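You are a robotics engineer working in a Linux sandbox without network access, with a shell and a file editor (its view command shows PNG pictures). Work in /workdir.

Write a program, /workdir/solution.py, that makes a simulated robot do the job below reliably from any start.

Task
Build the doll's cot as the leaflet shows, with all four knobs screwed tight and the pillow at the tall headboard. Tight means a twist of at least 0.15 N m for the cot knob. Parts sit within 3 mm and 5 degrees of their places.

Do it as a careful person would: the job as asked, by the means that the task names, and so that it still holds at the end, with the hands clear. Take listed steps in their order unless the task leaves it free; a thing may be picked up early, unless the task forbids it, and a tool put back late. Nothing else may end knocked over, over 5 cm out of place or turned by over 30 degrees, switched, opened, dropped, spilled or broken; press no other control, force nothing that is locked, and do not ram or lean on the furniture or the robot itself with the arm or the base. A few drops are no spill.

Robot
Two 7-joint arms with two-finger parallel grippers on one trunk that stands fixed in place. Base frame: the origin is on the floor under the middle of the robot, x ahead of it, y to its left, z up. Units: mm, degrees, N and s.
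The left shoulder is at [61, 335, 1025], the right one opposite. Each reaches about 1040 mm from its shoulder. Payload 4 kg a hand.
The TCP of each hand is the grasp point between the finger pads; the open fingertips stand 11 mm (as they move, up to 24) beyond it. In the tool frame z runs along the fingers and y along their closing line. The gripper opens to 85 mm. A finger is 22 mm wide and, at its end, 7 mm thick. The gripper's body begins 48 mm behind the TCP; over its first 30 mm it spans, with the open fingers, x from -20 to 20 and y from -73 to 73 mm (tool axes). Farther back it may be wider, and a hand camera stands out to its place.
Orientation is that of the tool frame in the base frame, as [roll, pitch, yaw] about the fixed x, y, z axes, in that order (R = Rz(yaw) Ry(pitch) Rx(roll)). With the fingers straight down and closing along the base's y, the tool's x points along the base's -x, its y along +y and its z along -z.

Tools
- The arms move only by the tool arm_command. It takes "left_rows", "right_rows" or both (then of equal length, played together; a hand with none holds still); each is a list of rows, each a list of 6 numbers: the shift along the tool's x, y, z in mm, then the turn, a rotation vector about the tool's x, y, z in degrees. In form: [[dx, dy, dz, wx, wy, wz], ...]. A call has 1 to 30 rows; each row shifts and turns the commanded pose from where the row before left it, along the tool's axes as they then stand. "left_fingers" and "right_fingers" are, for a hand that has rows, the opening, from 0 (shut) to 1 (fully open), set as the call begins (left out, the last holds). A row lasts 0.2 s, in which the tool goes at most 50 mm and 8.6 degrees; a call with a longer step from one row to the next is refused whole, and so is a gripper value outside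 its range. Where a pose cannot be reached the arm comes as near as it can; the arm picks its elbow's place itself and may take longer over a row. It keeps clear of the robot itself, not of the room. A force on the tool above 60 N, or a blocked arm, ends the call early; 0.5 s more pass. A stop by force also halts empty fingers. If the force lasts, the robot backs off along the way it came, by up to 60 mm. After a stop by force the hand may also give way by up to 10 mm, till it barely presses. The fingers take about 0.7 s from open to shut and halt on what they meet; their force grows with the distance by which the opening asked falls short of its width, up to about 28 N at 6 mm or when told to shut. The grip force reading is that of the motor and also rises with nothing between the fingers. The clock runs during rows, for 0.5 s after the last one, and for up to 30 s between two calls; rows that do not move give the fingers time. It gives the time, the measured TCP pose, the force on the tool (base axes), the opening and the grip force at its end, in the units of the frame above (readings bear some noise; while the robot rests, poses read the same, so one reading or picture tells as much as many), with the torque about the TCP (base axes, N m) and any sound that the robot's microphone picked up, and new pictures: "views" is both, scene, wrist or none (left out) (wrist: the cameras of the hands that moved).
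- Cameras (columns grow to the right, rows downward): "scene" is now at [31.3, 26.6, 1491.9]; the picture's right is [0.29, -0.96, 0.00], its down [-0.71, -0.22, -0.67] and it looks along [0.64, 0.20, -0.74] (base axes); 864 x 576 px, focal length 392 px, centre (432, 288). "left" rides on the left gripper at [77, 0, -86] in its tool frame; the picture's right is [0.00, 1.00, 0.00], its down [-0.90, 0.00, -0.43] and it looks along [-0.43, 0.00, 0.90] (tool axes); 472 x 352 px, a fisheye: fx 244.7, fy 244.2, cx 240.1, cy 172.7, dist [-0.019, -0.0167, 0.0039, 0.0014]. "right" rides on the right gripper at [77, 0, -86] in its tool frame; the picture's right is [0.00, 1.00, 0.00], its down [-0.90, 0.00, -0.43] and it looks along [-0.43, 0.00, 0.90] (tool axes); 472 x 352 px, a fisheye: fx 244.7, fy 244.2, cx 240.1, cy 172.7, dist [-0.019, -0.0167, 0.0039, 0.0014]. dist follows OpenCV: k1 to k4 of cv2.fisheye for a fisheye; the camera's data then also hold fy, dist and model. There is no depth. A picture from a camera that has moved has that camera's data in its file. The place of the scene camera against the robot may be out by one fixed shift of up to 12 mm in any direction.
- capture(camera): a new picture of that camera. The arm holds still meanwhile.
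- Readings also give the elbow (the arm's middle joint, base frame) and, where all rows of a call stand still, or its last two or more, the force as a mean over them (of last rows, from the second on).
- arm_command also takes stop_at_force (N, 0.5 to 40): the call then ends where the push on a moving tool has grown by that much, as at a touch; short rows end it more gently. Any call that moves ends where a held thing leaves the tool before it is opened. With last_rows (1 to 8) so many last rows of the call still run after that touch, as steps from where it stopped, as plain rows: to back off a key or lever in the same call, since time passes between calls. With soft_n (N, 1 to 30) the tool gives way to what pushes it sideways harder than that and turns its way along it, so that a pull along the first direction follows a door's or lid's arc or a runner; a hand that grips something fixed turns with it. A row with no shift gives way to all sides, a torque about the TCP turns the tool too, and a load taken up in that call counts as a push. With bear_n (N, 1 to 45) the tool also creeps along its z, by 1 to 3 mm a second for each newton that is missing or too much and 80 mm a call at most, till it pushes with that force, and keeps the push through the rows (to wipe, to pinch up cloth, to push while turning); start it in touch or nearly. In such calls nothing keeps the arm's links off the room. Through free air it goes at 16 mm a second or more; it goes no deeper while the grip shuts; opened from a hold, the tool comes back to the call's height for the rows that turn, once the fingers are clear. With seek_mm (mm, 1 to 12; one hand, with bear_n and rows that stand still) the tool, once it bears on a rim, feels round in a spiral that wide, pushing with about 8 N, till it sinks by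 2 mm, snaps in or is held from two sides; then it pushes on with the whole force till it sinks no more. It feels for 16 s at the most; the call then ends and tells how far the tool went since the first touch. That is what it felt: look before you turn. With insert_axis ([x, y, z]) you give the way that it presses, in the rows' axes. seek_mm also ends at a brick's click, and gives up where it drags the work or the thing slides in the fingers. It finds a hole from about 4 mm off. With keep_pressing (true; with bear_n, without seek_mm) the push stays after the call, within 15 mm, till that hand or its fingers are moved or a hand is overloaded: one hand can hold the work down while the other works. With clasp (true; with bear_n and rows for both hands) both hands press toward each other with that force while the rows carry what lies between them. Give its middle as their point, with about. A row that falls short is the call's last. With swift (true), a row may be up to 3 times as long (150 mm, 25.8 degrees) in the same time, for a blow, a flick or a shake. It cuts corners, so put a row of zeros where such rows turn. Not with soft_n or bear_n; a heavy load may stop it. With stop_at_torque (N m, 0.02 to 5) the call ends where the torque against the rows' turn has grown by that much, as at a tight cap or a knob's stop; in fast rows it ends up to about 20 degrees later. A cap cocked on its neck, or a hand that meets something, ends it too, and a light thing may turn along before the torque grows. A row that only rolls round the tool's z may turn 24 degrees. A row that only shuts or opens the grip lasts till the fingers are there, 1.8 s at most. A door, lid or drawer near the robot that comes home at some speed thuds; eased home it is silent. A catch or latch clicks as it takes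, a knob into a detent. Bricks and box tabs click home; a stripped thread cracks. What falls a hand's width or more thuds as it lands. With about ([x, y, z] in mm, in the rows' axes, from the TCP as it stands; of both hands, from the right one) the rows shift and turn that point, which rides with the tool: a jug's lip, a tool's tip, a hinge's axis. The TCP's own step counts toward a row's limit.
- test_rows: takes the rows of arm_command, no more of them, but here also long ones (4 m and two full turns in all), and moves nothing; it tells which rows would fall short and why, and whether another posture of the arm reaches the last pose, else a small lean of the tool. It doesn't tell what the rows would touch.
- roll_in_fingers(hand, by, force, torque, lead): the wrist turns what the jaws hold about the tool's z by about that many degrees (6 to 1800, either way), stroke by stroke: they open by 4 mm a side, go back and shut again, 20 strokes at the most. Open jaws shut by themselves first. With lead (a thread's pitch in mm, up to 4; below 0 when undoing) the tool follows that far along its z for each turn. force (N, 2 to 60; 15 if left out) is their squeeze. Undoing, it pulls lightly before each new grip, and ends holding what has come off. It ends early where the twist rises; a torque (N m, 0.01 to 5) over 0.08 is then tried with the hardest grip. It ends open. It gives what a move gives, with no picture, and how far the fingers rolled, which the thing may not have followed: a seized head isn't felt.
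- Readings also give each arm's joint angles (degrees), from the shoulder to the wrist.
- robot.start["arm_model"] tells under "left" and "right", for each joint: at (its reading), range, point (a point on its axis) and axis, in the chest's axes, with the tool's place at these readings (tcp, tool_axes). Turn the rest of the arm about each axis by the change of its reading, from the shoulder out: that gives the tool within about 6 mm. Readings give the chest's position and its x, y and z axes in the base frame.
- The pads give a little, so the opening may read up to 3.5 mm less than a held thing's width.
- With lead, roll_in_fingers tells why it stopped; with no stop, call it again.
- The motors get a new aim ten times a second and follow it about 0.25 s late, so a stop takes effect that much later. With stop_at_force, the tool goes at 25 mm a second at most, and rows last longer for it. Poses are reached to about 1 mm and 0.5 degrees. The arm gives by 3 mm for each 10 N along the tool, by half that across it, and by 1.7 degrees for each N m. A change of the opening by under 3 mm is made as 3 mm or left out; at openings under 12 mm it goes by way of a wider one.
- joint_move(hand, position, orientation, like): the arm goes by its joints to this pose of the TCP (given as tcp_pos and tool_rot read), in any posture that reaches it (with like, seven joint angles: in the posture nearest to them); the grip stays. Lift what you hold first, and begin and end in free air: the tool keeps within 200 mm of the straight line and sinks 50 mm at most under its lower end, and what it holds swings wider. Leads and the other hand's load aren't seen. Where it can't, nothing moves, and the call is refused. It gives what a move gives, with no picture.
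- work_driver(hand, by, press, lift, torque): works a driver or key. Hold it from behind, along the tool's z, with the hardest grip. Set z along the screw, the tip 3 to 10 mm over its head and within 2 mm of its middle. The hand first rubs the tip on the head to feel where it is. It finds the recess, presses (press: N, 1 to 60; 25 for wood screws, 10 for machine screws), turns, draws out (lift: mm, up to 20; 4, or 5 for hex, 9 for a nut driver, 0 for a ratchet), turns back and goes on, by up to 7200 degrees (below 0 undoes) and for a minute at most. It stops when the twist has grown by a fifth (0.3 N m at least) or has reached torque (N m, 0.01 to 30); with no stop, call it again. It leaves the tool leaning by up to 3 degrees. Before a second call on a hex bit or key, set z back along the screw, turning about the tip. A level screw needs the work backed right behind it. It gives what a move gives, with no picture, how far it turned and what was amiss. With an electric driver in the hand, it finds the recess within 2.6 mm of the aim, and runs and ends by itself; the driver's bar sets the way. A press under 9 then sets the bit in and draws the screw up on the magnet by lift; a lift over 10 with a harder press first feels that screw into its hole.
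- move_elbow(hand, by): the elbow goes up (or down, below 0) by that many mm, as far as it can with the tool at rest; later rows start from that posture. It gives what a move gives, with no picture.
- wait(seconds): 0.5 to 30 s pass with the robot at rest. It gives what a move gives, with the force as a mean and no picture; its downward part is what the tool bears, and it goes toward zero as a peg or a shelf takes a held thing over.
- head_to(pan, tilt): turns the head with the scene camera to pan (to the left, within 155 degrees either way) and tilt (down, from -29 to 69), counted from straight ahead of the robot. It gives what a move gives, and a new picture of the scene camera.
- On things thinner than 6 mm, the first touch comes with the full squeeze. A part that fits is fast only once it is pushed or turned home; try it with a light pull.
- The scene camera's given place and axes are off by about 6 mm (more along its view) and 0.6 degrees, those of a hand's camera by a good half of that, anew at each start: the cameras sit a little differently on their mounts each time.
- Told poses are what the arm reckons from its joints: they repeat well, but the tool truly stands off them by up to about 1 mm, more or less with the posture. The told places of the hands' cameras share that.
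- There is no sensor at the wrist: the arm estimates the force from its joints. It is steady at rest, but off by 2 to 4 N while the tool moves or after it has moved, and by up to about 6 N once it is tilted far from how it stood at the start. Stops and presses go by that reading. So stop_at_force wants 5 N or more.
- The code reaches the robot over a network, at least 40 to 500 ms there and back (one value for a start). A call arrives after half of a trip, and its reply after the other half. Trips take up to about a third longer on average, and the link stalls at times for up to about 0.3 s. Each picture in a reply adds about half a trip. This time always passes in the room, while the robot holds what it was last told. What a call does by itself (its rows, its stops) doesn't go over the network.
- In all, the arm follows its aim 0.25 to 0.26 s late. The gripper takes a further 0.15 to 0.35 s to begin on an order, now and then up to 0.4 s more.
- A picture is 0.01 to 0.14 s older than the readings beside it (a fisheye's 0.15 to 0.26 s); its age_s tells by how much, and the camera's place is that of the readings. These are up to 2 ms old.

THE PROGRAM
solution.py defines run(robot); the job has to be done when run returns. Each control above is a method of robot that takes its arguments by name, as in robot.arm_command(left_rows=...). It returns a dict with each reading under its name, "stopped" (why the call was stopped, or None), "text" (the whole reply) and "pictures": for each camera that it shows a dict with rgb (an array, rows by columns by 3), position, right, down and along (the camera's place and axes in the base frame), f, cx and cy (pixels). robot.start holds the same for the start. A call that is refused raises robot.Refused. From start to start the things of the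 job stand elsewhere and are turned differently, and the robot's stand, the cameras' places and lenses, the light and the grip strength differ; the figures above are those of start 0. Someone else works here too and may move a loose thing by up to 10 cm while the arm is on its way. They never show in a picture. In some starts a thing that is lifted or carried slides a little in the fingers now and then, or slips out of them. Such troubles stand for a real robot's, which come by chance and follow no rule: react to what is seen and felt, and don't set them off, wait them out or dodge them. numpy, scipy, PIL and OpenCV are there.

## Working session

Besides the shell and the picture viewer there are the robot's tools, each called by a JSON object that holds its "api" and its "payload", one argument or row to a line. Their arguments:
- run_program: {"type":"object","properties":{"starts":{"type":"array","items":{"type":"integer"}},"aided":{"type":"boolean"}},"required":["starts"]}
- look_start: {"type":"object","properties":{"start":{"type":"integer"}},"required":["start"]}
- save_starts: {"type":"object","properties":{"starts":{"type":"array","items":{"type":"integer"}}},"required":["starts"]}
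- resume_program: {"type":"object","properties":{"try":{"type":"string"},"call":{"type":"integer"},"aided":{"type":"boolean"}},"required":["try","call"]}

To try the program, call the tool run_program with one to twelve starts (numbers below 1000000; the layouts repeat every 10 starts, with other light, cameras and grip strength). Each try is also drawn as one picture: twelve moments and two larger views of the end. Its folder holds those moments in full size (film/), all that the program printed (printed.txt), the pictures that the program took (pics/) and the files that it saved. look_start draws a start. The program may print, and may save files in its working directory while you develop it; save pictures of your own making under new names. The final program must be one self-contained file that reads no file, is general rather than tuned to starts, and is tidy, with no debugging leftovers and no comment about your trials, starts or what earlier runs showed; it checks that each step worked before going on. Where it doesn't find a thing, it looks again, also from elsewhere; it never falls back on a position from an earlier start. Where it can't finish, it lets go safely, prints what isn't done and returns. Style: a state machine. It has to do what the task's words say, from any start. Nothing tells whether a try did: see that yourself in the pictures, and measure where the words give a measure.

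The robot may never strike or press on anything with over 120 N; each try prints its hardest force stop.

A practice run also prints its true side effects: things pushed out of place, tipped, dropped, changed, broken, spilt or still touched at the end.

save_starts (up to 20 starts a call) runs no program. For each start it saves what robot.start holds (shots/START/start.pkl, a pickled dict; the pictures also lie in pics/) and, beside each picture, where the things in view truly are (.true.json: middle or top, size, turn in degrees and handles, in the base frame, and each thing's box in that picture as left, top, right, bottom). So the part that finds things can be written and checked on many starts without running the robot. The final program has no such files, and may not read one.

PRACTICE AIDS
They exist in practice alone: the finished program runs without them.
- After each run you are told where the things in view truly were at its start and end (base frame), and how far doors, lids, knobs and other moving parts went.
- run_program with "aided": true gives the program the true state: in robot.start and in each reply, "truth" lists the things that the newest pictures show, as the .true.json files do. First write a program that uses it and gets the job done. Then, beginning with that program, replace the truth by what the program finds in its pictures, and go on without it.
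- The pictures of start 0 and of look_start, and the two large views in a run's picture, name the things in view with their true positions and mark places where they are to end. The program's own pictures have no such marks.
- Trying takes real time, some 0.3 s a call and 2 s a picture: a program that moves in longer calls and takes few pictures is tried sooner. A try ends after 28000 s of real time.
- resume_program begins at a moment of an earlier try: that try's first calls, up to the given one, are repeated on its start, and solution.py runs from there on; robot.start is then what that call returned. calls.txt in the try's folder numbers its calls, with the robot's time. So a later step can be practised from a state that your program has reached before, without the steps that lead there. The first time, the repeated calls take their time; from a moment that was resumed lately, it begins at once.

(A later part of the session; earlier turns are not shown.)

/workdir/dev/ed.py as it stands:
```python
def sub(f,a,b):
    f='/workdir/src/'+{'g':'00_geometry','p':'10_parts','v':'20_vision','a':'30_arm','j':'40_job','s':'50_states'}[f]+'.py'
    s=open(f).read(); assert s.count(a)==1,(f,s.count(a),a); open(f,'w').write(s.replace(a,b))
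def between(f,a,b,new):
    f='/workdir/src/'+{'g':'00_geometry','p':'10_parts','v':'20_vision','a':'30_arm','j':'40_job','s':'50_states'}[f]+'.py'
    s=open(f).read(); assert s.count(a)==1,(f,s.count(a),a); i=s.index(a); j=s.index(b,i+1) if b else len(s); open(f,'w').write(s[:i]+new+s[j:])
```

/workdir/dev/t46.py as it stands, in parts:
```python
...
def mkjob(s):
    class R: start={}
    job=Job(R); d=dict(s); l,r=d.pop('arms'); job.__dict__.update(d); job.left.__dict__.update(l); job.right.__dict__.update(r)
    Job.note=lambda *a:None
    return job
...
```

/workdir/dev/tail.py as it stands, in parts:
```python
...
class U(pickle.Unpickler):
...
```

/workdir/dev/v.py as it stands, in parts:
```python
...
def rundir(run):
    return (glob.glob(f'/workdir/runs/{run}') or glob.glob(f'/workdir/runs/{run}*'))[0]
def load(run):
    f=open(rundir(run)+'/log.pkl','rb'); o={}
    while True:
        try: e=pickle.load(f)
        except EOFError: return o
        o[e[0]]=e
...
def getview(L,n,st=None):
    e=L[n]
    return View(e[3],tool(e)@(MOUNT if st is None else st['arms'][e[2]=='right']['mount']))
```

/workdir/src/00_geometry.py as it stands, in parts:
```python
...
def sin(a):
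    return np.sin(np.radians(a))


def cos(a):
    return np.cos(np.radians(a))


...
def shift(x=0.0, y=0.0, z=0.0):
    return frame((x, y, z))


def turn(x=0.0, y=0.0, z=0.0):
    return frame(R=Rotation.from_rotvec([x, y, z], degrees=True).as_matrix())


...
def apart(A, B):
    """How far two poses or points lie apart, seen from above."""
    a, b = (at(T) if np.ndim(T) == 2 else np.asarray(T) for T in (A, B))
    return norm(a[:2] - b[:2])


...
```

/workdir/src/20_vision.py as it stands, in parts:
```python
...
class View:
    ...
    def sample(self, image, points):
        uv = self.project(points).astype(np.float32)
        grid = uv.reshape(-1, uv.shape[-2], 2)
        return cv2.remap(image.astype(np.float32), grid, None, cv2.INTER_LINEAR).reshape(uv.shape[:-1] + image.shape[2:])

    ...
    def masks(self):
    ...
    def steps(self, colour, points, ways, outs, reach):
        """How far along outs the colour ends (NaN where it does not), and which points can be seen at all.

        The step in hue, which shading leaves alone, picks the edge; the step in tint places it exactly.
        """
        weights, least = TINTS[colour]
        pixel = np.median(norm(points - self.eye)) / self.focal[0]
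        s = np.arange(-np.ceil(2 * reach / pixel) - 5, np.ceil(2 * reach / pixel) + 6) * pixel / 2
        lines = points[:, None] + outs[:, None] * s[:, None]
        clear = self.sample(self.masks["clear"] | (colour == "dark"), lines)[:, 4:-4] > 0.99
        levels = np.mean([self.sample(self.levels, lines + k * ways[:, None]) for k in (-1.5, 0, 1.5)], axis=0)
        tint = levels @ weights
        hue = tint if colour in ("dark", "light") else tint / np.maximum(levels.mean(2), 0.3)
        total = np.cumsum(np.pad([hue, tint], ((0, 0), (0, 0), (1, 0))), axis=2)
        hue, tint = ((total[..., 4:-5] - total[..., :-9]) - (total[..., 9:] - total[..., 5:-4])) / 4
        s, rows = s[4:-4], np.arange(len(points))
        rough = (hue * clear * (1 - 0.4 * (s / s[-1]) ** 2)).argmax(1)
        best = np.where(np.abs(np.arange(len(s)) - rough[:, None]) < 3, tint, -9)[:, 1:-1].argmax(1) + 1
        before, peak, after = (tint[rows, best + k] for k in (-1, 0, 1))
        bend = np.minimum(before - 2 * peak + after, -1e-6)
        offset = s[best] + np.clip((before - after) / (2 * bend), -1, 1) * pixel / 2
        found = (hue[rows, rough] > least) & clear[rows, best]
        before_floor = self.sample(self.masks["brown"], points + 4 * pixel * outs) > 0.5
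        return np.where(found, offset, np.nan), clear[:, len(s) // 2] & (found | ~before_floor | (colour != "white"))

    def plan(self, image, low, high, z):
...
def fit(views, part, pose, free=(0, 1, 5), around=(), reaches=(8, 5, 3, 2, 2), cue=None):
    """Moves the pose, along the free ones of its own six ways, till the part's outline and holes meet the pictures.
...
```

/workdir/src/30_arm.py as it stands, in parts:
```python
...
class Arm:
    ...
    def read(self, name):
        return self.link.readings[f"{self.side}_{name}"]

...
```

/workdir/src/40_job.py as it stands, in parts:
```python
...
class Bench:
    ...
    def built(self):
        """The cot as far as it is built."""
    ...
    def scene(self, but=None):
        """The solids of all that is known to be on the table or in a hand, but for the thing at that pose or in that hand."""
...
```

View /workdir/pics/m.png

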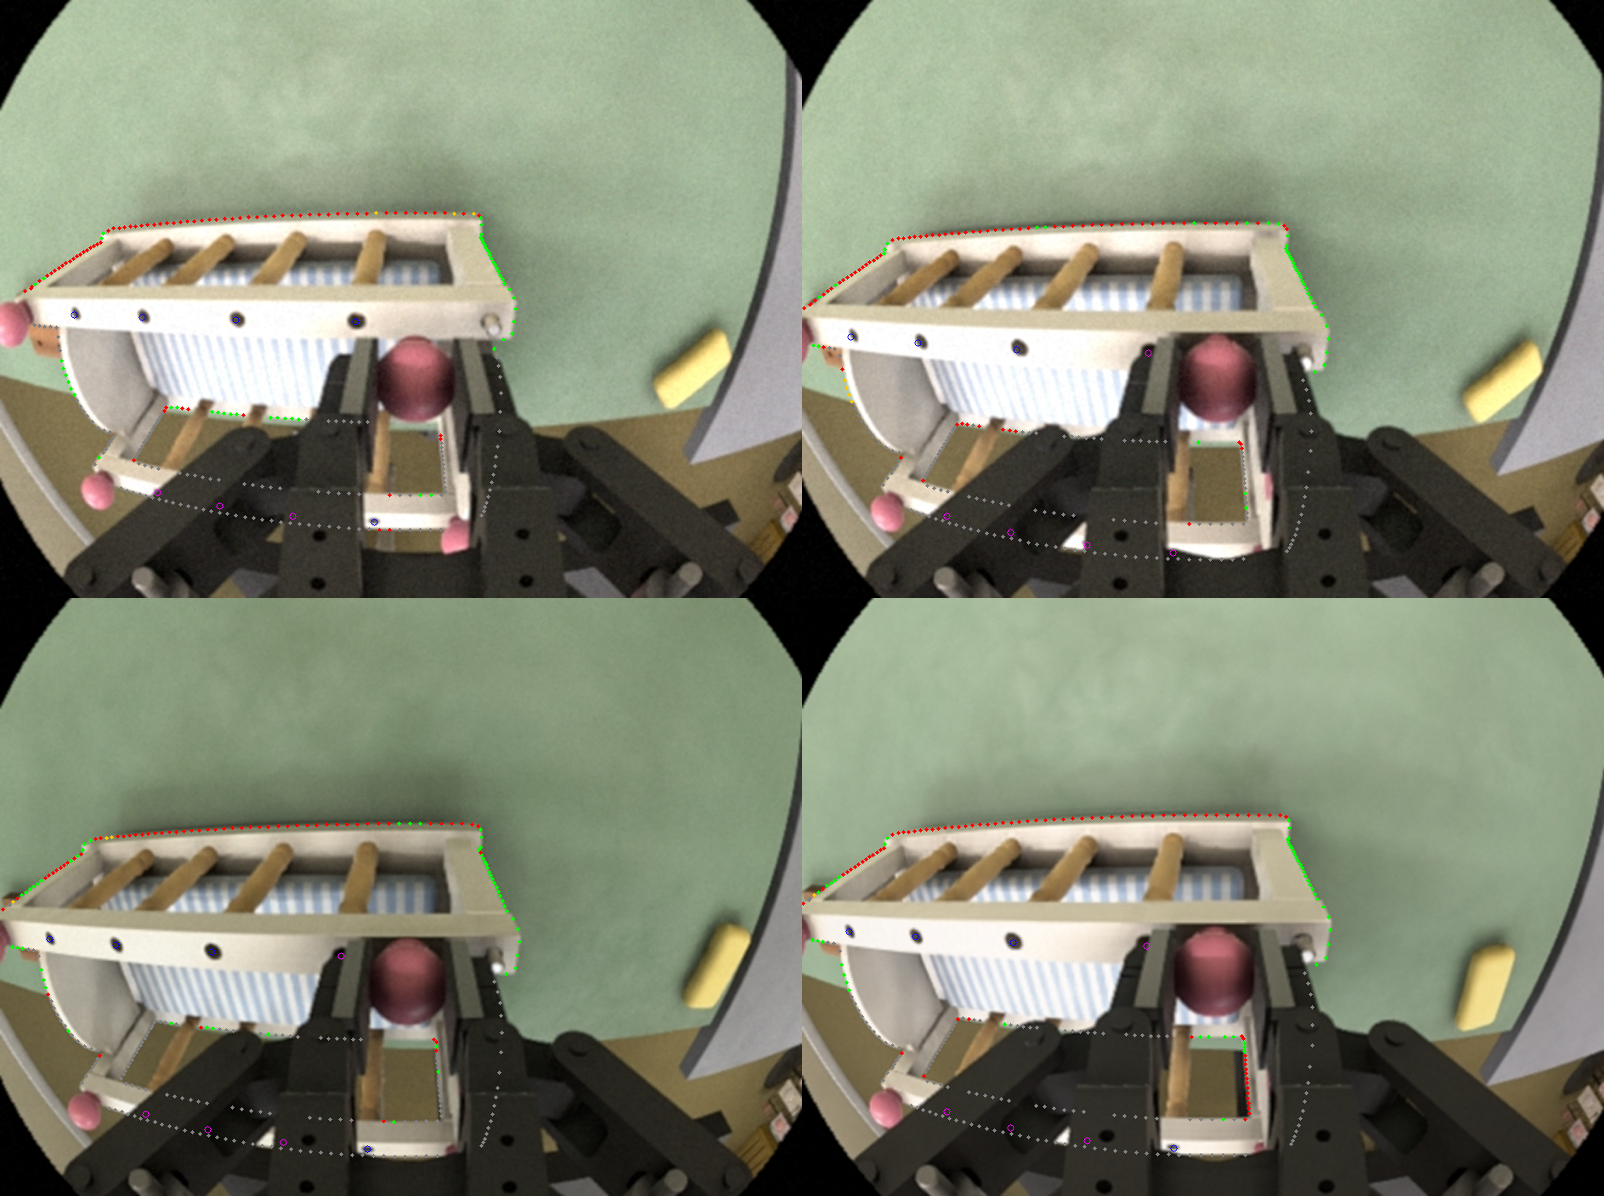

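```bash
cd /workdir && cat > dev/t48.py <<'E'
exec(open('/workdir/dev/t46.py').read().split("if __name__")[0])
import os,collections
res=collections.defaultdict(list); false=collections.defaultdict(list); rng=np.random.default_rng(1)
for run in sys.argv[1:]:
    L=load(run); f=open(rundir(run)+'/states.pkl','rb'); S=[]
    while True:
        try: S.append(U(f).load())
        except EOFError: break
    seen=Counter()
    for n,e in L.items():
        src=e[1]
        if e[2]=='scene' or 'find_cot' in src or not ('hover' in src or 'view<plug' in src): continue
        st=[d for k,d in S if k<n][-1]; job=mkjob(st); job.link.readings=e[4]
        key=(st['state'],len(st['boards']),len(st['rails']),len(st['knobs']),'hover' in src); seen[key]+=1
        if seen[key]>1: continue
        v=getview(L,n,st); around=job.scene(but=job.cot); cot=job.built()
        T,s=fit([v],cot,job.cot,around=around); res[key[:4]].append(s)
        a=rng.uniform(0,360) if rng.random()<.6 else rng.choice([0,180]); r=rng.uniform(12,60); G=T@shift(r*cos(a),r*sin(a))@turn(z=rng.uniform(-2,2))
        T2,s2=fit([v],cot,G,around=around)
        if apart(T2,T)>3 and apart(T2,G)<9: false[key[:4]].append(s2)
for k,v in res.items(): print(k,np.sort(v)[:4].round(2),'med',np.median(v).round(2),'false',np.sort(false[k])[-3:].round(2))
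E
time python dev/t48.py 040_start49 040_start53 040_start54 040_start50 040_start46 040_start45
cd dev && python - <<'E'
exec(open('ed.py').read())
sub('v','''        before_floor = self.sample(self.masks["brown"], points + 4 * pixel * outs) > 0.5
        return np.where(found, offset, np.nan), clear[:, len(s) // 2] & (found | ~before_floor | (colour != "white"))
''','''        inside, outside, floor = (self.sample(self.masks[name], points + k * pixel * outs) > 0.5
                                  for name, k in (("white", -7), ("white", 3), ("brown", 4)))
        faint = (colour == "white") & (floor | inside & ~outside)
        return np.where(found, offset, np.nan), clear[:, len(s) // 2] & (found | ~faint)
''')
sub('v','''        The step in hue, which shading leaves alone, picks the edge; the step in tint places it exactly.
''','''        The step in hue, which shading leaves alone, picks the edge; the step in tint places it exactly.
        White fades into the table on upright faces and into the floor; such an edge counts as not seen.
''')
E
cd ..; python dev/t48.py 040_start49 040_start53 040_start54 040_start50 040_start46 040_start45
```

```text
('set_board', 0, 0, 0) [0.71 0.71 0.75 0.83] med 0.93 false [0.49 0.5  0.73]
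('press_board', 1, 0, 0) [0.92 0.98 0.99 1.  ] med 1.0 false [0.   0.09 0.39]
('bring_near', 1, 0, 0) [0.85 0.94 0.95 0.99] med 0.97 false [0.39 0.43 0.45]
('set_board', 1, 0, 0) [0.89 0.92 0.92 0.96] med 0.94 false [0.07 0.43 0.44]
('press_board', 2, 0, 0) [0.92 0.96 0.96 0.98] med 0.97 false [0.   0.13]
('set_spindle', 2, 0, 0) [0.9  0.92 0.92 0.94] med 0.96 false [0.61 0.67 0.83]
('set_rail', 2, 0, 0) [0.77 0.8  0.83 0.83] med 0.86 false [0.25 0.46 0.5 ]
('set_rail', 2, 1, 0) [0.82 0.83 0.91 0.93] med 0.95 false [0.   0.   0.07]
('set_knob', 2, 2, 0) [0.84 0.85 0.85 0.87] med 0.88 false [0.5  0.51 0.53]
('screw', 2, 2, 0) [0.78 0.87 0.89 0.9 ] med 0.89 false [0.05 0.09 0.31]
('set_knob', 2, 2, 1) [0.49 0.59 0.61 0.61] med 0.7 false [0.22 0.31 0.33]
('screw', 2, 2, 1) [0.81 0.85 0.88 0.91] med 0.9 false [0.   0.   0.66]
('set_knob', 2, 2, 2) [0.78 0.79 0.85 0.85] med 0.88 false [0.45 0.51 0.57]
('screw', 2, 2, 2) [0.81 0.89 0.91 0.94] med 0.92 false [0.47 0.49 0.52]
('set_knob', 2, 2, 3) [0.38 0.4  0.4  0.47] med 0.59 false [0.18 0.3  0.35]
('screw', 2, 2, 3) [0.66 0.69 0.78 0.8 ] med 0.78 false [0.   0.33 0.36]
('lay_pillow', 2, 2, 4) [0.85 0.85 0.86 0.88] med 0.86 false [0.05]
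('nudge', 2, 2, 4) [0.81 0.82 0.82 0.84] med 0.82 false [0.4  0.45]
('set_board', 0, 0, 0) [0.74 0.75 0.76 0.84] med 0.99 false [0.49 0.5  0.84]
('press_board', 1, 0, 0) [0.92 0.98 1.   1.  ] med 1.0 false [0.   0.09 0.39]
('bring_near', 1, 0, 0) [0.85 0.96 0.97 0.99] med 0.98 false [0.4  0.44 0.47]
('set_board', 1, 0, 0) [0.98 0.98 0.99 1.  ] med 0.99 false [0.07 0.47 0.47]
('press_board', 2, 0, 0) [0.97 0.97 0.98 0.99] med 0.98 false [0.   0.13]
('set_spindle', 2, 0, 0) [0.91 0.93 0.95 0.96] med 0.98 false [0.73 0.75 0.84]
('set_rail', 2, 0, 0) [0.92 0.92 0.94 0.95] med 0.96 false [0.25 0.47 0.5 ]
('set_rail', 2, 1, 0) [0.87 0.9  0.94 0.95] med 0.96 false [0.   0.   0.08]
('set_knob', 2, 2, 0) [0.95 0.96 0.96 0.96] med 0.97 false [0.51 0.52 0.55]
('screw', 2, 2, 0) [0.87 0.92 0.93 0.93] med 0.93 false [0.05 0.1  0.33]
('set_knob', 2, 2, 1) [0.84 0.87 0.88 0.89] med 0.91 false [0.28 0.34 0.35]
('screw', 2, 2, 1) [0.92 0.94 0.95 0.96] med 0.95 false [0.   0.   0.72]
('set_knob', 2, 2, 2) [0.93 0.96 0.96 0.97] med 0.97 false [0.51 0.53 0.58]
('screw', 2, 2, 2) [0.89 0.97 0.98 0.98] med 0.98 false [0.49 0.51 0.54]
('set_knob', 2, 2, 3) [0.8  0.81 0.83 0.84] med 0.87 false [0.25 0.34 0.35]
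('screw', 2, 2, 3) [0.82 0.85 0.91 0.95] med 0.91 false [0.   0.36 0.39]
('lay_pillow', 2, 2, 4) [0.93 0.96 0.96 0.97] med 0.96 false [0.06]
('nudge', 2, 2, 4) [0.9  0.92 0.95 0.95] med 0.95 false [0.46 0.51]
real	0m17.615s
user	0m17.553s
sys	0m0.308s
```

```bash
cd /workdir; ls; wc -l src/*.py; cat build.sh; cat dev/tail.py; cat dev/tr.sh; ls dev; ls | head -50
```

```text
__pycache__
build.sh
dev
old
pics
runs
shots
solution.py
src
start0
  114 src/00_geometry.py
  172 src/10_parts.py
  204 src/20_vision.py
  189 src/30_arm.py
  256 src/40_job.py
  546 src/50_states.py
 1481 total
#!/bin/bash
# build.sh [experiment-file]: dev build with logging
cd /workdir
cat src/*.py dev/tail.py > solution.py
if [ -n "$1" ]; then cat "$1" >> solution.py; else printf 'def dev_run(job):\n    job.run()\n' >> solution.py; fi
python -m py_compile solution.py && echo built


# ================================================================ dev harness
import pickle, sys, traceback, time
np.set_printoptions(precision=2, suppress=True, linewidth=200)
LOG, DEV = [], dict(n=0, truth=[])
_call = Link.call
def where_from():
    f, names = sys._getframe(2), []
    while f and len(names) < 7:
        if f.f_code.co_name not in ('rows', 'run', '<listcomp>', '<module>', 'dev_run'): names.append(f.f_code.co_name)
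        if f.f_code.co_name == 'run': break
        f = f.f_back
    return '<'.join(names)
def dev_call(self, name, **a):
    DEV['n'] += 1
    r = _call(self, name, **a)
    src = where_from()
    if r.get('truth') is not None and r.get('pictures'): DEV['truth'] = r['truth']
    q = self.readings
    with open('trace.txt', 'a') as f:
        side = a.get('hand') or a.get('camera') or ('left' if 'left_rows' in a else 'right')
        s = side if side != 'scene' else 'left'
        opts = {k: v for k, v in a.items() if not k.endswith('_rows') and k not in ('hand', 'position', 'orientation', 'like', 'camera')}
        extra = {k: v for k, v in r.items() if not k.startswith(('stopped', 'left j', 'right j', 'left_', 'right_', 'chest', 'head', 'text', 'truth', 'pictures')) and k != 't'}
        print(DEV['n'], q['t'], side[0], name[:5], src, opts or '', 'p', q[s + '_tcp_pos'], 'r', q[s + '_tool_rot'], 'F', q[s + '_force'], 'M', q[s + '_torque'], 'op', q[s + '_opening'], q[s + '_grasp_force'],
              'j', [round(j) for j in q[s + '_joint angles']], r.get('stopped') or '', extra or '', file=f)
        if r.get('pictures') and r.get('truth'):
            print('     truth', ' '.join(f"{t['name'][4:8]}({t['centre'][0]:.0f},{t['centre'][1]:.0f},{t['centre'][2]:.0f})@{t.get('yaw')}/{t.get('tilt')}" for t in r['truth'] if t['name'].startswith('cot')), file=f)
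    for cam, pic in (r.get('pictures') or {}).items():
        with open('log.pkl', 'ab') as f:
            pickle.dump((DEV['n'], src, cam, dict(pic), {k: v for k, v in q.items() if k not in ('pictures', 'arm_model')}, r.get('truth')), f)
    return r
Link.call = dev_call
def note(self, *a):
    if (DEV.get('loud') and not ({'slid','in hand'} & {x for x in a if isinstance(x,str)})) or a[0] in ('TROUBLE', 'LOST'): print(f"[{DEV['n']} {self.link.readings['t']}]", *[str(x)[:150] for x in a])
    with open('trace.txt', 'a') as f: print('  ##', *a, file=f)
    if a[0] == 'LOST': self.link.call('capture', camera='scene')
Job.note = note
class P(pickle.Pickler):
    def persistent_id(self, o): return [k for k, v in globals().items() if v is o][0] if isinstance(o, Part) else None
class U(pickle.Unpickler):
    def persistent_load(self, k): return globals()[k]
_step = Job.step
def dev_step(self):
    if DEV.get('until') and DEV['until'](): snapshot(self); self.state = 'end'; return
    if self.state != 'choose': snapshot(self); self.note('==', self.state)
    return _step(self)
Job.step = dev_step
_fit = fit
def fit(views, part, pose, *a, **k):
    T, s = _fit(views, part, pose, *a, **k)
    with open('trace.txt', 'a') as f: print(f'     fit {part.name} s={s:.2f} at {at(T)} yaw {yaw_of(T):.2f} d {untwist(inv(pose) @ T)}', file=f)
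    return T, s
def snapshot(job):
    d = {k: v for k, v in job.__dict__.items() if k not in ('link', 'left', 'right')}
    d['arms'] = [{k: v for k, v in a.__dict__.items() if k != 'link'} for a in (job.left, job.right)]
    with open('states.pkl', 'ab') as f: P(f).dump((DEV['n'], d))
def restore(job, run, call):
    f = open(f'/workdir/runs/{run}/states.pkl', 'rb'); best = None
    while True:
        try: n, d = U(f).load()
        except EOFError: break
        if n <= call or best is None: best = (n, d)
    print('restored state of call', best[0])
    d = best[1]; l, r = d.pop('arms'); job.left.__dict__.update(l); job.right.__dict__.update(r); job.__dict__.update(d)
    DEV['n'] = call
def run(robot):
    job = Job(robot)
    try:
        dev_run(job)
    except Exception:
        traceback.print_exc(file=sys.stdout)
    snapshot(job); print('END', job.undone())
def resume(job, *runs):
    t, best = job.link.readings['t'], []
    for run in runs:
        for line in open(f'/workdir/runs/{run}/trace.txt'):
            w = line.split()
            if w and w[0].isdigit() and abs(float(w[1]) - t) < 30:
                p = eval(line[line.index(' p [') + 3:line.index(' r [')])
                best.append((norm(np.subtract(p, job.link.readings[('left' if w[2] != 'r' else 'right') + '_tcp_pos'])) + abs(float(w[1]) - t) / 2, run, int(w[0])))
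    miss, run, n = min(best)
    restore(job, run, n); job.troubles.clear(); print(run, n, job.state, round(miss, 2))
def until(job, test):
    DEV['until'] = test
    job.run()
#!/bin/bash
# tr.sh RUN from to : compact trace
awk -v a=$2 -v b=$3 '/^[0-9]+ /{n=$1} n>=a&&n<=b' $(ls -d /workdir/runs/$1 2>/dev/null || ls -d /workdir/runs/$1* | head -1)/trace.txt | sed -E 's/ arm_c / /; s/<step<dev_step//; s/<dev_step//; s/<step//; s/ r \[[^]]*\] F/ F/; s/ M \[[^]]*\]//; s/spin\((580|620),[0-9]+,798\)@[-0-9.]+\/0 ?//g; s/(left|right)_//g' | cut -c1-${4:-250}
G.pkl
base0.py
cal.pkl
cam.py
corr0.npy
corr1.npy
e1.py
e2.py
e3.py
e4.py
e5.py
e6.py
e7.py
e8.py
ed.py
lib.py
m.py
mont.py
t1.py
t10.py
t11.py
t12.py
t13.py
t14.py
t15.py
t16.py
t2.py
t20.py
t21.py
t22.py
t23.py
t24.py
t25.py
t26.py
t27.py
t28.py
t29.py
t3.py
t4.py
t40.py
t41.py
t42.py
t43.py
t45.py
t46.py
t47.py
t48.py
t5.py
t6.py
t7.py
t8.py
t9.py
tail.py
tr.sh
v.py
__pycache__
build.sh
dev
old
pics
runs
shots
solution.py
src
start0
```

```bash
cd /workdir; cat src/00_geometry.py src/10_parts.py src/20_vision.py
```

```text
"""Builds the doll's spindle cot: boards, spindles, rails, knobs and pillow, in the leaflet's order.

Units are mm, degrees, N and N m. Poses are 4 x 4 matrices in the robot's base frame.
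"""
from collections import Counter
from contextlib import suppress
from copy import copy
from functools import cached_property

import cv2
import numpy as np
from scipy.spatial.transform import Rotation


class Trouble(Exception):
    """A step has not worked; the state machine lets go, looks again and repeats it."""


# ---------------------------------------------------------------- poses

UP = np.array([0.0, 0.0, 1.0])


def norm(v):
    return np.linalg.norm(v, axis=-1)


def unit(v):
    v = np.asarray(v, float)
    return v / (norm(v)[..., None] + 1e-12)


def sin(a):
    return np.sin(np.radians(a))


def cos(a):
    return np.cos(np.radians(a))


def wrap(a, period=360.0):
    return (a + period / 2) % period - period / 2


def heading(v):
    return np.degrees(np.arctan2(v[1], v[0]))


def angle(a, b):
    return np.degrees(np.arctan2(norm(np.cross(a, b)), np.dot(a, b)))


def frame(p=(0, 0, 0), R=np.eye(3)):
    T = np.eye(4)
    T[:3, :3], T[:3, 3] = R, p
    return T


def shift(x=0.0, y=0.0, z=0.0):
    return frame((x, y, z))


def turn(x=0.0, y=0.0, z=0.0):
    return frame(R=Rotation.from_rotvec([x, y, z], degrees=True).as_matrix())


def twist(v):
    return shift(*v[:3]) @ turn(*v[3:])


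def untwist(T):
    return np.r_[T[:3, 3], Rotation.from_matrix(T[:3, :3]).as_rotvec(degrees=True)]


def inv(T):
    return frame(-T[:3, :3].T @ T[:3, 3], T[:3, :3].T)


def at(T):
    return T[:3, 3].copy()


def yaw_of(T):
    return heading(T[:3, 0])


def place(T, points):
    return np.asarray(points, float) @ T[:3, :3].T + T[:3, 3]


def flat(x, y, z, yaw=0.0):
    return shift(x, y, z) @ turn(z=yaw)


def down(p, yaw=0.0):
    """The tool upright at p, with its camera's side toward yaw."""
    return flat(*p, yaw) @ turn(x=180)


def aimed(p, z, x):
    z = unit(z)
    y = unit(np.cross(z, x))
    return frame(p, np.c_[np.cross(y, z), y, z])


def apart(A, B):
    """How far two poses or points lie apart, seen from above."""
    a, b = (at(T) if np.ndim(T) == 2 else np.asarray(T) for T in (A, B))
    return norm(a[:2] - b[:2])


def like(T, other, period):
    """Of the poses that a symmetric part has at T, the one turned most like the other pose."""
    return T @ turn(z=period * round((yaw_of(other) - yaw_of(T)) / period))


# ---------------------------------------------------------------- the kit's parts

POST_X, ROW_Y = 122.0, 66.0            # the base's corner holes, from its middle
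SPINDLE_X = (-72.0, -24.0, 24.0, 72.0)
ALONG_ROW = (-POST_X,) + SPINDLE_X + (POST_X,)
PLATE_TOP = 32.0                       # over the table
MATTRESS_TOP = 16.0                    # this and the next three: over the plate
POST_TOP = 85.0
STUD_TOP = 108.0
RAIL_TOP = 100.0
DOWEL, PIN = 12.0, 9.0                 # the pegs of a board and of a spindle
BALL, BALL_UP = 12.0, 16.0             # a knob's radius, and its middle over its foot
THREAD, PITCH = 5.7, 1.0               # how far a knob screws down, in all and with each turn
PILLOW_X = -83.0


def along(a, b, pitch):
    a, b = np.asarray(a, float), np.asarray(b, float)
    n = max(1, round(norm(b - a) / pitch))
    return a + (np.arange(n)[:, None] + 0.5) / n * (b - a)


def edge(a, b, face, other, pitch):
    """Rows of a point on the edge, its direction and the normals of the two faces that meet there."""
    return [[*p, *unit(np.subtract(b, a)), *face, *other] for p in along(a, b, pitch)]


def oblong(x, y, cx=0.0, cy=0.0):
    return np.array([[-x, -y], [x, -y], [x, y], [-x, y]]) + [cx, cy]


def circle(radius, corners=8):
    a = np.arange(corners) * 360 / corners
    return radius * np.c_[cos(a), sin(a)]


class Solid:
    """A convex prism over a polygon that runs anticlockwise."""

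    def __init__(self, colour, polygon, low, high, pitch=6.0):
        self.colour, self.polygon = colour, polygon
        ends = np.roll(polygon, -1, 0)
        outs = unit(np.cross(np.c_[ends - polygon, np.zeros(len(ends))], UP))
        self.normals = np.r_[outs, [UP, -UP]]
        self.limits = np.r_[(outs[:, :2] * polygon).sum(1), high, -low]
        rows = []
        for a, b, out, before in zip(polygon, ends, outs, np.roll(outs, 1, 0)):
            rows += edge([*a, low], [*b, low], out, -UP, pitch) + edge([*a, high], [*b, high], out, UP, pitch)
            rows += edge([*a, low], [*a, high], out, before, pitch)
        self.edges = np.reshape(rows, (-1, 4, 3))

    def moved(self, T):
        other = copy(self)
        other.normals, other.edges = self.normals @ T[:3, :3].T, self.edges @ T[:3, :3].T
        other.limits = self.limits + other.normals @ at(T)
        other.edges[:, 0] += at(T)
        return other


def first_hit(solids, eye, points):
    """Where the ray from eye through each point first meets a solid: 1 is at the point, inf is nowhere."""
    first = np.full(len(points), np.inf)
    for solid in solids:
        slope = (points - eye) @ solid.normals.T + 1e-9
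        t = (solid.limits - solid.normals @ eye) / slope
        enter, leave = np.where(slope < 0, t, -np.inf).max(1), np.where(slope > 0, t, np.inf).min(1)
        first = np.where((enter < leave) & (enter > 0), np.minimum(first, enter), first)
    return first


class Part:
    """A kind of part: its colour, solids and holes, and how high its frame lies when it lies on the table."""

    def __init__(self, name, colour, solids, height, holes=(), period=180):
        self.name, self.colour, self.solids, self.height, self.period = name, colour, solids, height, period
        self.holes = np.array(holes, float).reshape(-1, 3)
        self.plan = [solid.polygon for solid in solids if solid.colour == colour]

    def placed(self, T):
        return [solid.moved(T) for solid in self.solids]

    def outline(self, eye):
        """Points of the outline as seen from eye, with its direction and its outward normal there."""
        p, way, face, other = np.vstack([s.edges for s in self.solids if s.colour == self.colour]).swapaxes(0, 1)
        sight = unit(eye - p)
        out = unit(np.cross(way, sight))
        out *= np.sign((out * (face + other)).sum(1))[:, None]
        rim = ((face * sight).sum(1) > 0) != ((other * sight).sum(1) > 0)
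        p, way, out = p[rim], way[rim], out[rim]
        free = np.isinf(first_hit(self.solids, eye, p + 0.7 * out)) & np.isinf(first_hit(self.solids, eye, p + 3 * out))
        free &= first_hit([s for s in self.solids if s.colour != self.colour], eye, p - 2 * out) > 1
        return p[free], way[free], out[free]


class Ball(Part):
    def outline(self, eye):
        """All of the ball's rim but its lowest quarter, where the collar shows."""
        F = aimed((0, 0, 0), eye, UP + [1e-3, 0, 0])
        out = place(F, np.c_[circle(1, 48), np.zeros(48)][np.abs(np.arange(48) - 24) > 6])
        return out * BALL / np.sqrt(1 - (BALL / norm(eye)) ** 2), np.cross(F[:3, 2], out) / 2, out


class Cushion(Part):
    def outline(self, eye):
        p, way, out = super().outline(eye)
        straight = (np.abs(p[:, 0]) < 33) | (np.abs(p[:, 1]) < 12)
        return p[straight], way[straight], out[straight]


class Board(Part):
    """Its frame: x across, y up the posts from their feet, z out of the face that is to look inward."""

    def __init__(self, name, end, shoulder, spring, top):
        a = np.arange(0, 181, 12.0)
        crown = np.r_[[[50, shoulder - 1]], np.c_[50 * cos(a), spring + (top - spring) * sin(a)], [[-50, shoulder - 1]]]
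        solids = [Solid("white", crown, -4, 4), Solid("white", oblong(58, shoulder / 2 - 6, 0, shoulder / 2 + 6), -4, 4)]
        for x in (-ROW_Y, ROW_Y):
            solids += [Solid("white", oblong(8, POST_TOP / 2, x, POST_TOP / 2), -8, 8, 4.0),
                       Solid("wood", oblong(4, DOWEL / 2, x, -DOWEL / 2), -4, 4),
                       Solid("steel", oblong(2.5, 12, x, STUD_TOP - 12), -2.5, 2.5)]
        super().__init__(name, "white", solids, 8.0, period=360)
        self.end, self.top = end, top
        self.seat = aimed((end * POST_X, 0, 0), (-end, 0, 0), (0, -end, 0))

    def outline(self, eye):
        """Seen edge on, only the outer edge of the near post's top tells where the board is."""
        if abs(eye[2]) > 20:
            return super().outline(eye)
        z, side = np.r_[-6.2:-4.2:8j, 4.2:6.2:8j], np.sign(eye[0])
        p, way = np.c_[0 * z + side * (ROW_Y + 7.6), 0 * z + POST_TOP - 0.4, z], np.tile(UP, (len(z), 1))
        return p, way / 4, unit(np.cross(eye - p, way)) * side


class Spindle(Part):
    """Its frame lies in the under side of the lower collar, whose near rim is what is seen of it in the hand."""

    def outline(self, eye):
        a = heading(eye) + np.arange(-75, 76, 12.5)
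        radial, way = np.c_[cos(a), sin(a), 0 * a], np.c_[-sin(a), cos(a), 0 * a]
        p = 5.8 * radial + 0.3 * UP
        out = unit(np.cross(way, eye - p))
        return p, way / 4, out * np.sign((out * radial).sum(1))[:, None]


class Pads(Part):
    """The two edges of each wide open pad that stand out darkest, in the tool's frame."""

    def outline(self, eye):
        rows = []
        for y in (-42.55, 42.55):
            rows += edge([-10.6, y, -14], [-10.6, y, 8], [-1, 0, 0], [0, 0, 0], 2.0)
            rows += edge([-8, y, 10.6], [7, y, 10.6], [0, 0, 1], [0, 0, 0], 2.0)
        p, way, face, _ = np.split(np.array(rows), 4, axis=1)
        out = unit(np.cross(way, eye - p))
        return p, way / 2, out * np.sign((out * face).sum(1))[:, None]


# The base's frame lies on its plate, with x toward the footboard.
BASE = Part("base", "white", [Solid("white", oblong(134, 78), -14, 0), Solid("blue", oblong(107, 53), 0, MATTRESS_TOP - 1)],
            PLATE_TOP, [(x, y, 0) for y in (-ROW_Y, ROW_Y) for x in ALONG_ROW])
MATTRESS = Part("mattress", "blue", BASE.solids[1:], PLATE_TOP + MATTRESS_TOP)
RAIL = Part("rail", "white", [Solid("white", oblong(131, 8), -7.5, 7.5)], 7.5, [(x, 0, 7.5) for x in ALONG_ROW])
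FOOTBOARD = Board("footboard", 1, 63.0, 63.0, 85.0)
HEADBOARD = Board("headboard", -1, 80.0, 103.0, 125.0)
SPINDLE = Spindle("spindle", "wood", [Solid("wood", circle(6.2), 0, POST_TOP, 12.0), Solid("wood", circle(3, 4), -PIN, POST_TOP + PIN, 12.0)], 6.0)
RACK = Part("rack", "brown", [Solid("brown", oblong(78, 36), -16, 0)], 16.0)
RACK_HOLES = [(x, y, 0) for x in (-60, -20, 20, 60) for y in (-20, 20)]
PILLOW = Cushion("pillow", "yellow", [Solid("yellow", oblong(42, 21), -6, 6, 4.0)], 11.0)
KNOB = Ball("knob", "pink", [Solid("pink", circle(BALL, 12), -BALL, BALL)], BALL_UP, period=1)
PADS = Pads("pads", "dark", [], 0.0)


# ---------------------------------------------------------------- seeing

# For each colour: weights on red, green and blue (each over the table's) and the least step in hue that is an edge.
TINTS = {"white": ((0.55, -1, 0.45), 0.06), "pink": ((1, -1, 0), 0.2), "yellow": ((1, 0, -1), 0.15),
         "brown": ((1, -1, 0), 0.15), "wood": ((1, 0, -1), 0.15), "dark": ((0, -1, 0), 0.2), "light": ((0, 1, 0), 0.2)}
CELL = 2.0


class View:
    """One picture and the pose of the camera that took it."""

    def __init__(self, picture, pose):
        self.rgb, self.pose = np.asarray(picture["rgb"]), pose
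        self.focal = np.array([picture["f"], picture["fy"]], float)
        self.centre = np.array([picture["cx"], picture["cy"]], float)
        self.dist = picture["dist"]

    @property
    def eye(self):
        return at(self.pose)

    def within(self, T):
        """The same picture, with the camera's pose given in the frame T."""
        other = copy(self)
        other.pose = inv(T) @ self.pose
        return other

    def bulge(self, t):
        return 1 + sum(k * t ** (2 * i + 2) for i, k in enumerate(self.dist))

    def project(self, points):
        q = (np.asarray(points, float) - self.eye) @ self.pose[:3, :3]
        r = norm(q[..., :2]) + 1e-9
        t = np.minimum(np.arctan2(r, q[..., 2]), 1.5)
        return q[..., :2] * (t * self.bulge(t) / r)[..., None] * self.focal + self.centre

    def ray(self, pixels):
        m = (np.asarray(pixels, float) - self.centre) / self.focal
        t = r = norm(m)[..., None] + 1e-9
        for _ in range(8):
            t = r / self.bulge(t)
        return np.concatenate([m * np.sin(t) / r, np.cos(t)], -1) @ self.pose[:3, :3].T

    def hit(self, pixels, z):
        ray = self.ray(pixels)
        return self.eye + ray * (z - self.eye[2]) / ray[..., 2:]

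    def sample(self, image, points):
        uv = self.project(points).astype(np.float32)
        grid = uv.reshape(-1, uv.shape[-2], 2)
        return cv2.remap(image.astype(np.float32), grid, None, cv2.INTER_LINEAR).reshape(uv.shape[:-1] + image.shape[2:])

    @cached_property
    def levels(self):
        """Each channel over that of the green table, which takes out the light and the colour cast."""
        soft = cv2.blur(self.rgb.astype(np.float32), (5, 5))
        red, green, blue = np.moveaxis(soft, 2, 0)
        table = (green > 1.02 * red) & (green > 1.1 * blue) & (green > 70) & (green < 250)
        if table.sum() < 300:
            raise Trouble("the table is not in view")
        return (self.rgb + np.float32(1)) / np.median(soft[table], axis=0)

    @cached_property
    def masks(self):
        red, green, blue = np.moveaxis(np.log(cv2.GaussianBlur(self.levels, (0, 0), 0.8)), 2, 0)
        a, b = red - green, blue - green
        dark = (np.maximum(red, green) < -0.8).astype(np.uint8)
        dark = cv2.morphologyEx(dark, cv2.MORPH_OPEN, np.ones((7, 7), np.uint8))
        return {"clear": cv2.dilate(dark, np.ones((7, 7), np.uint8)) == 0,
                "table": np.hypot(a, b) < 0.09,
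                "white": (a + b > 0.15) & (b > 0) & (a < 0.33) & (green > -0.25),
                "blue": (b - a > 0.12) & (b > 0.15) & (green > -0.1),
                "pink": (a > 0.36) & (b > 0.08),
                "yellow": (a - b > 0.22) & (a < 0.32) & (green > -0.05),
                "brown": (a > 0.2) & (a - b > 0.3) & (green < 0.05)}

    @cached_property
    def spots(self):
        """The middles of small dark holes in bright faces."""
        grey = self.levels.mean(2)
        face = cv2.morphologyEx(grey, cv2.MORPH_CLOSE, cv2.getStructuringElement(cv2.MORPH_ELLIPSE, (21, 21)))
        depth = 1 - grey / face
        count, labels, boxes, _ = cv2.connectedComponentsWithStats(((depth > 0.33) & (face > 0.85)).astype(np.uint8))
        found = [(-99.0, -99.0)]
        for i in range(1, count):
            x, y, w, h, area = boxes[i]
            if area < 4 or max(w, h) > 19 or area < 0.5 * w * h or min(x, y) < 1:
                continue
            box = np.s_[y - 1:y + h + 1, x - 1:x + w + 1]
            weight = cv2.dilate((labels[box] == i).astype(np.uint8), np.ones((3, 3), np.uint8)) * np.clip(depth[box] - 0.1, 0, 0.35)
            found.append((np.indices(weight.shape)[::-1] * weight).sum((1, 2)) / weight.sum() + [x - 1, y - 1])
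        return np.array(found)

    def holes(self, points, reach):
        """For holes expected at these points: which are seen within reach, and at what pixels."""
        gaps = norm(self.project(points)[:, None] - self.spots)
        return gaps.min(1) < reach * self.focal[0] / norm(points - self.eye), self.spots[gaps.argmin(1)]

    def steps(self, colour, points, ways, outs, reach):
        """How far along outs the colour ends (NaN where it does not), and which points can be seen at all.

        The step in hue, which shading leaves alone, picks the edge; the step in tint places it exactly.
        White fades into the table on upright faces and into the floor; such an edge counts as not seen.
        """
        weights, least = TINTS[colour]
        pixel = np.median(norm(points - self.eye)) / self.focal[0]
        s = np.arange(-np.ceil(2 * reach / pixel) - 5, np.ceil(2 * reach / pixel) + 6) * pixel / 2
        lines = points[:, None] + outs[:, None] * s[:, None]
        clear = self.sample(self.masks["clear"] | (colour == "dark"), lines)[:, 4:-4] > 0.99
        levels = np.mean([self.sample(self.levels, lines + k * ways[:, None]) for k in (-1.5, 0, 1.5)], axis=0)
        tint = levels @ weights
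        hue = tint if colour in ("dark", "light") else tint / np.maximum(levels.mean(2), 0.3)
        total = np.cumsum(np.pad([hue, tint], ((0, 0), (0, 0), (1, 0))), axis=2)
        hue, tint = ((total[..., 4:-5] - total[..., :-9]) - (total[..., 9:] - total[..., 5:-4])) / 4
        s, rows = s[4:-4], np.arange(len(points))
        rough = (hue * clear * (1 - 0.4 * (s / s[-1]) ** 2)).argmax(1)
        best = np.where(np.abs(np.arange(len(s)) - rough[:, None]) < 3, tint, -9)[:, 1:-1].argmax(1) + 1
        before, peak, after = (tint[rows, best + k] for k in (-1, 0, 1))
        bend = np.minimum(before - 2 * peak + after, -1e-6)
        offset = s[best] + np.clip((before - after) / (2 * bend), -1, 1) * pixel / 2
        found = (hue[rows, rough] > least) & clear[rows, best]
        inside, outside, floor = (self.sample(self.masks[name], points + k * pixel * outs) > 0.5
                                  for name, k in (("white", -7), ("white", 3), ("brown", 4)))
        faint = (colour == "white") & (floor | inside & ~outside)
        return np.where(found, offset, np.nan), clear[:, len(s) // 2] & (found | ~faint)

    def plan(self, image, low, high, z):
        """The image as seen from straight above, on the level z: rows run along x, columns along y."""
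        x, y = np.meshgrid(np.arange(low[0], high[0], CELL), np.arange(low[1], high[1], CELL), indexing="ij")
        return self.sample(image, np.stack([x, y, 0 * x + z], -1))

    def search(self, part, low, high, z, count=1):
        """The best matches of the part's plan with its middle between low and high, as (score, pose)."""
        half = int(max(norm(p).max() for p in part.plan) / CELL) + 8
        low, high = np.subtract(low, half * CELL), np.add(high, (half + 1) * CELL)
        plan = self.plan(np.where(self.masks[part.colour], 1.0, -1.0) * self.masks["clear"], low, high, z)
        yaws = np.arange(0, part.period, 3.0 if part is RAIL else 6.0)
        scores = []
        for yaw in yaws:
            inside = drawn(part, yaw, half)
            gap = cv2.distanceTransform(1 - inside, cv2.DIST_L2, 3) * CELL
            ring = (gap > 5) & (gap < 13)
            scores.append(cv2.matchTemplate(plan, np.float32(inside / inside.sum() - ring / ring.sum()) / 2, cv2.TM_CCORR))
        best, which = np.max(scores, axis=0), np.argmax(scores, axis=0)
        found = []
        for _ in range(count):
            i, j = np.unravel_index(best.argmax(), best.shape)
            yaw = yaws[which[i, j]]
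            found.append((best[i, j], flat(*(low + CELL * (np.array([i, j]) + half)), z, yaw)))
            taken = cv2.dilate(drawn(part, yaw, half), np.ones((7, 7), np.uint8))
            wide = np.pad(best, half)
            wide[i:i + 2 * half + 1, j:j + 2 * half + 1][taken > 0] = -1
            best = wide[half:-half, half:-half]
        return found


def drawn(part, yaw, half):
    image = np.zeros((2 * half + 1, 2 * half + 1), np.uint8)
    for polygon in part.plan:
        cells = polygon @ turn(z=yaw)[:2, :2].T / CELL + half
        cv2.fillPoly(image, [np.int32(cells[:, ::-1] * 16)], 1, shift=4)
    return image


def fit(views, part, pose, free=(0, 1, 5), around=(), reaches=(8, 5, 3, 2, 2), cue=None):
    """Moves the pose, along the free ones of its own six ways, till the part's outline and holes meet the pictures.

    around are other solids, which may hide it. Gives the pose and the share of the outline in view that lies on an edge.
    """
    free, support = list(free), 0.0
    alike = [solid for solid in around if solid.colour in (part.colour, "blue" if part.colour == "white" else None)]
    for reach in reaches:
        rows, visible = [np.zeros((0, 8))], 0
        for view in views:
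            R, eye = pose[:3, :3], place(inv(pose), view.eye)
            p, way, out = part.outline(eye)
            shown = np.isinf(first_hit(alike, view.eye, place(pose, p + 3 * out)))
            for side in (-2, 2):
                shown &= first_hit(around, view.eye, place(pose, p + side * out)) > 0.98
            if shown.any():
                p, way, out = p[shown], way[shown], out[shown]
                gap, clear = view.steps(cue or part.colour, place(pose, p), way @ R.T, out @ R.T, reach)
                visible += clear.sum()
                rows.append(np.c_[p, out, gap, 0.3 + 0.4 * norm(p - eye) / view.focal[0]][~np.isnan(gap)])
            if len(part.holes):
                seen, spots = view.holes(place(pose, part.holes), reach)
                for hole, ray in zip(part.holes[seen], view.ray(spots[seen]) @ R):
                    rows.append([[*hole, *a, a @ (eye - hole), 0.25] for a in aimed(hole, ray, (1, 0.3, 0.2))[:3, :2].T])
                    visible += 2
        rows = np.vstack(rows)
        if len(rows) < 8:
            return pose, 0.0
        p, out, gap, noise = rows[:, :3], rows[:, 3:6], rows[:, 6], rows[:, 7]
        A = np.c_[out, np.radians(np.cross(p, out))][:, free]
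        step = np.zeros(6)
        for spread in (reach, reach / 2, 1, 1):
            miss = (gap - A @ step[free]) / noise
            weight = 1 / noise ** 2 / (1 + (miss / max(spread, 1)) ** 2)
            step[free] = np.linalg.solve(A.T * weight @ A + 0.01 * np.eye(len(free)), A.T * weight @ gap)
        pose = pose @ twist(step)
        support = (np.abs(gap - A @ step[free]) < 0.5 + 2 * noise).sum() / max(visible, 12)
    return pose, support
```

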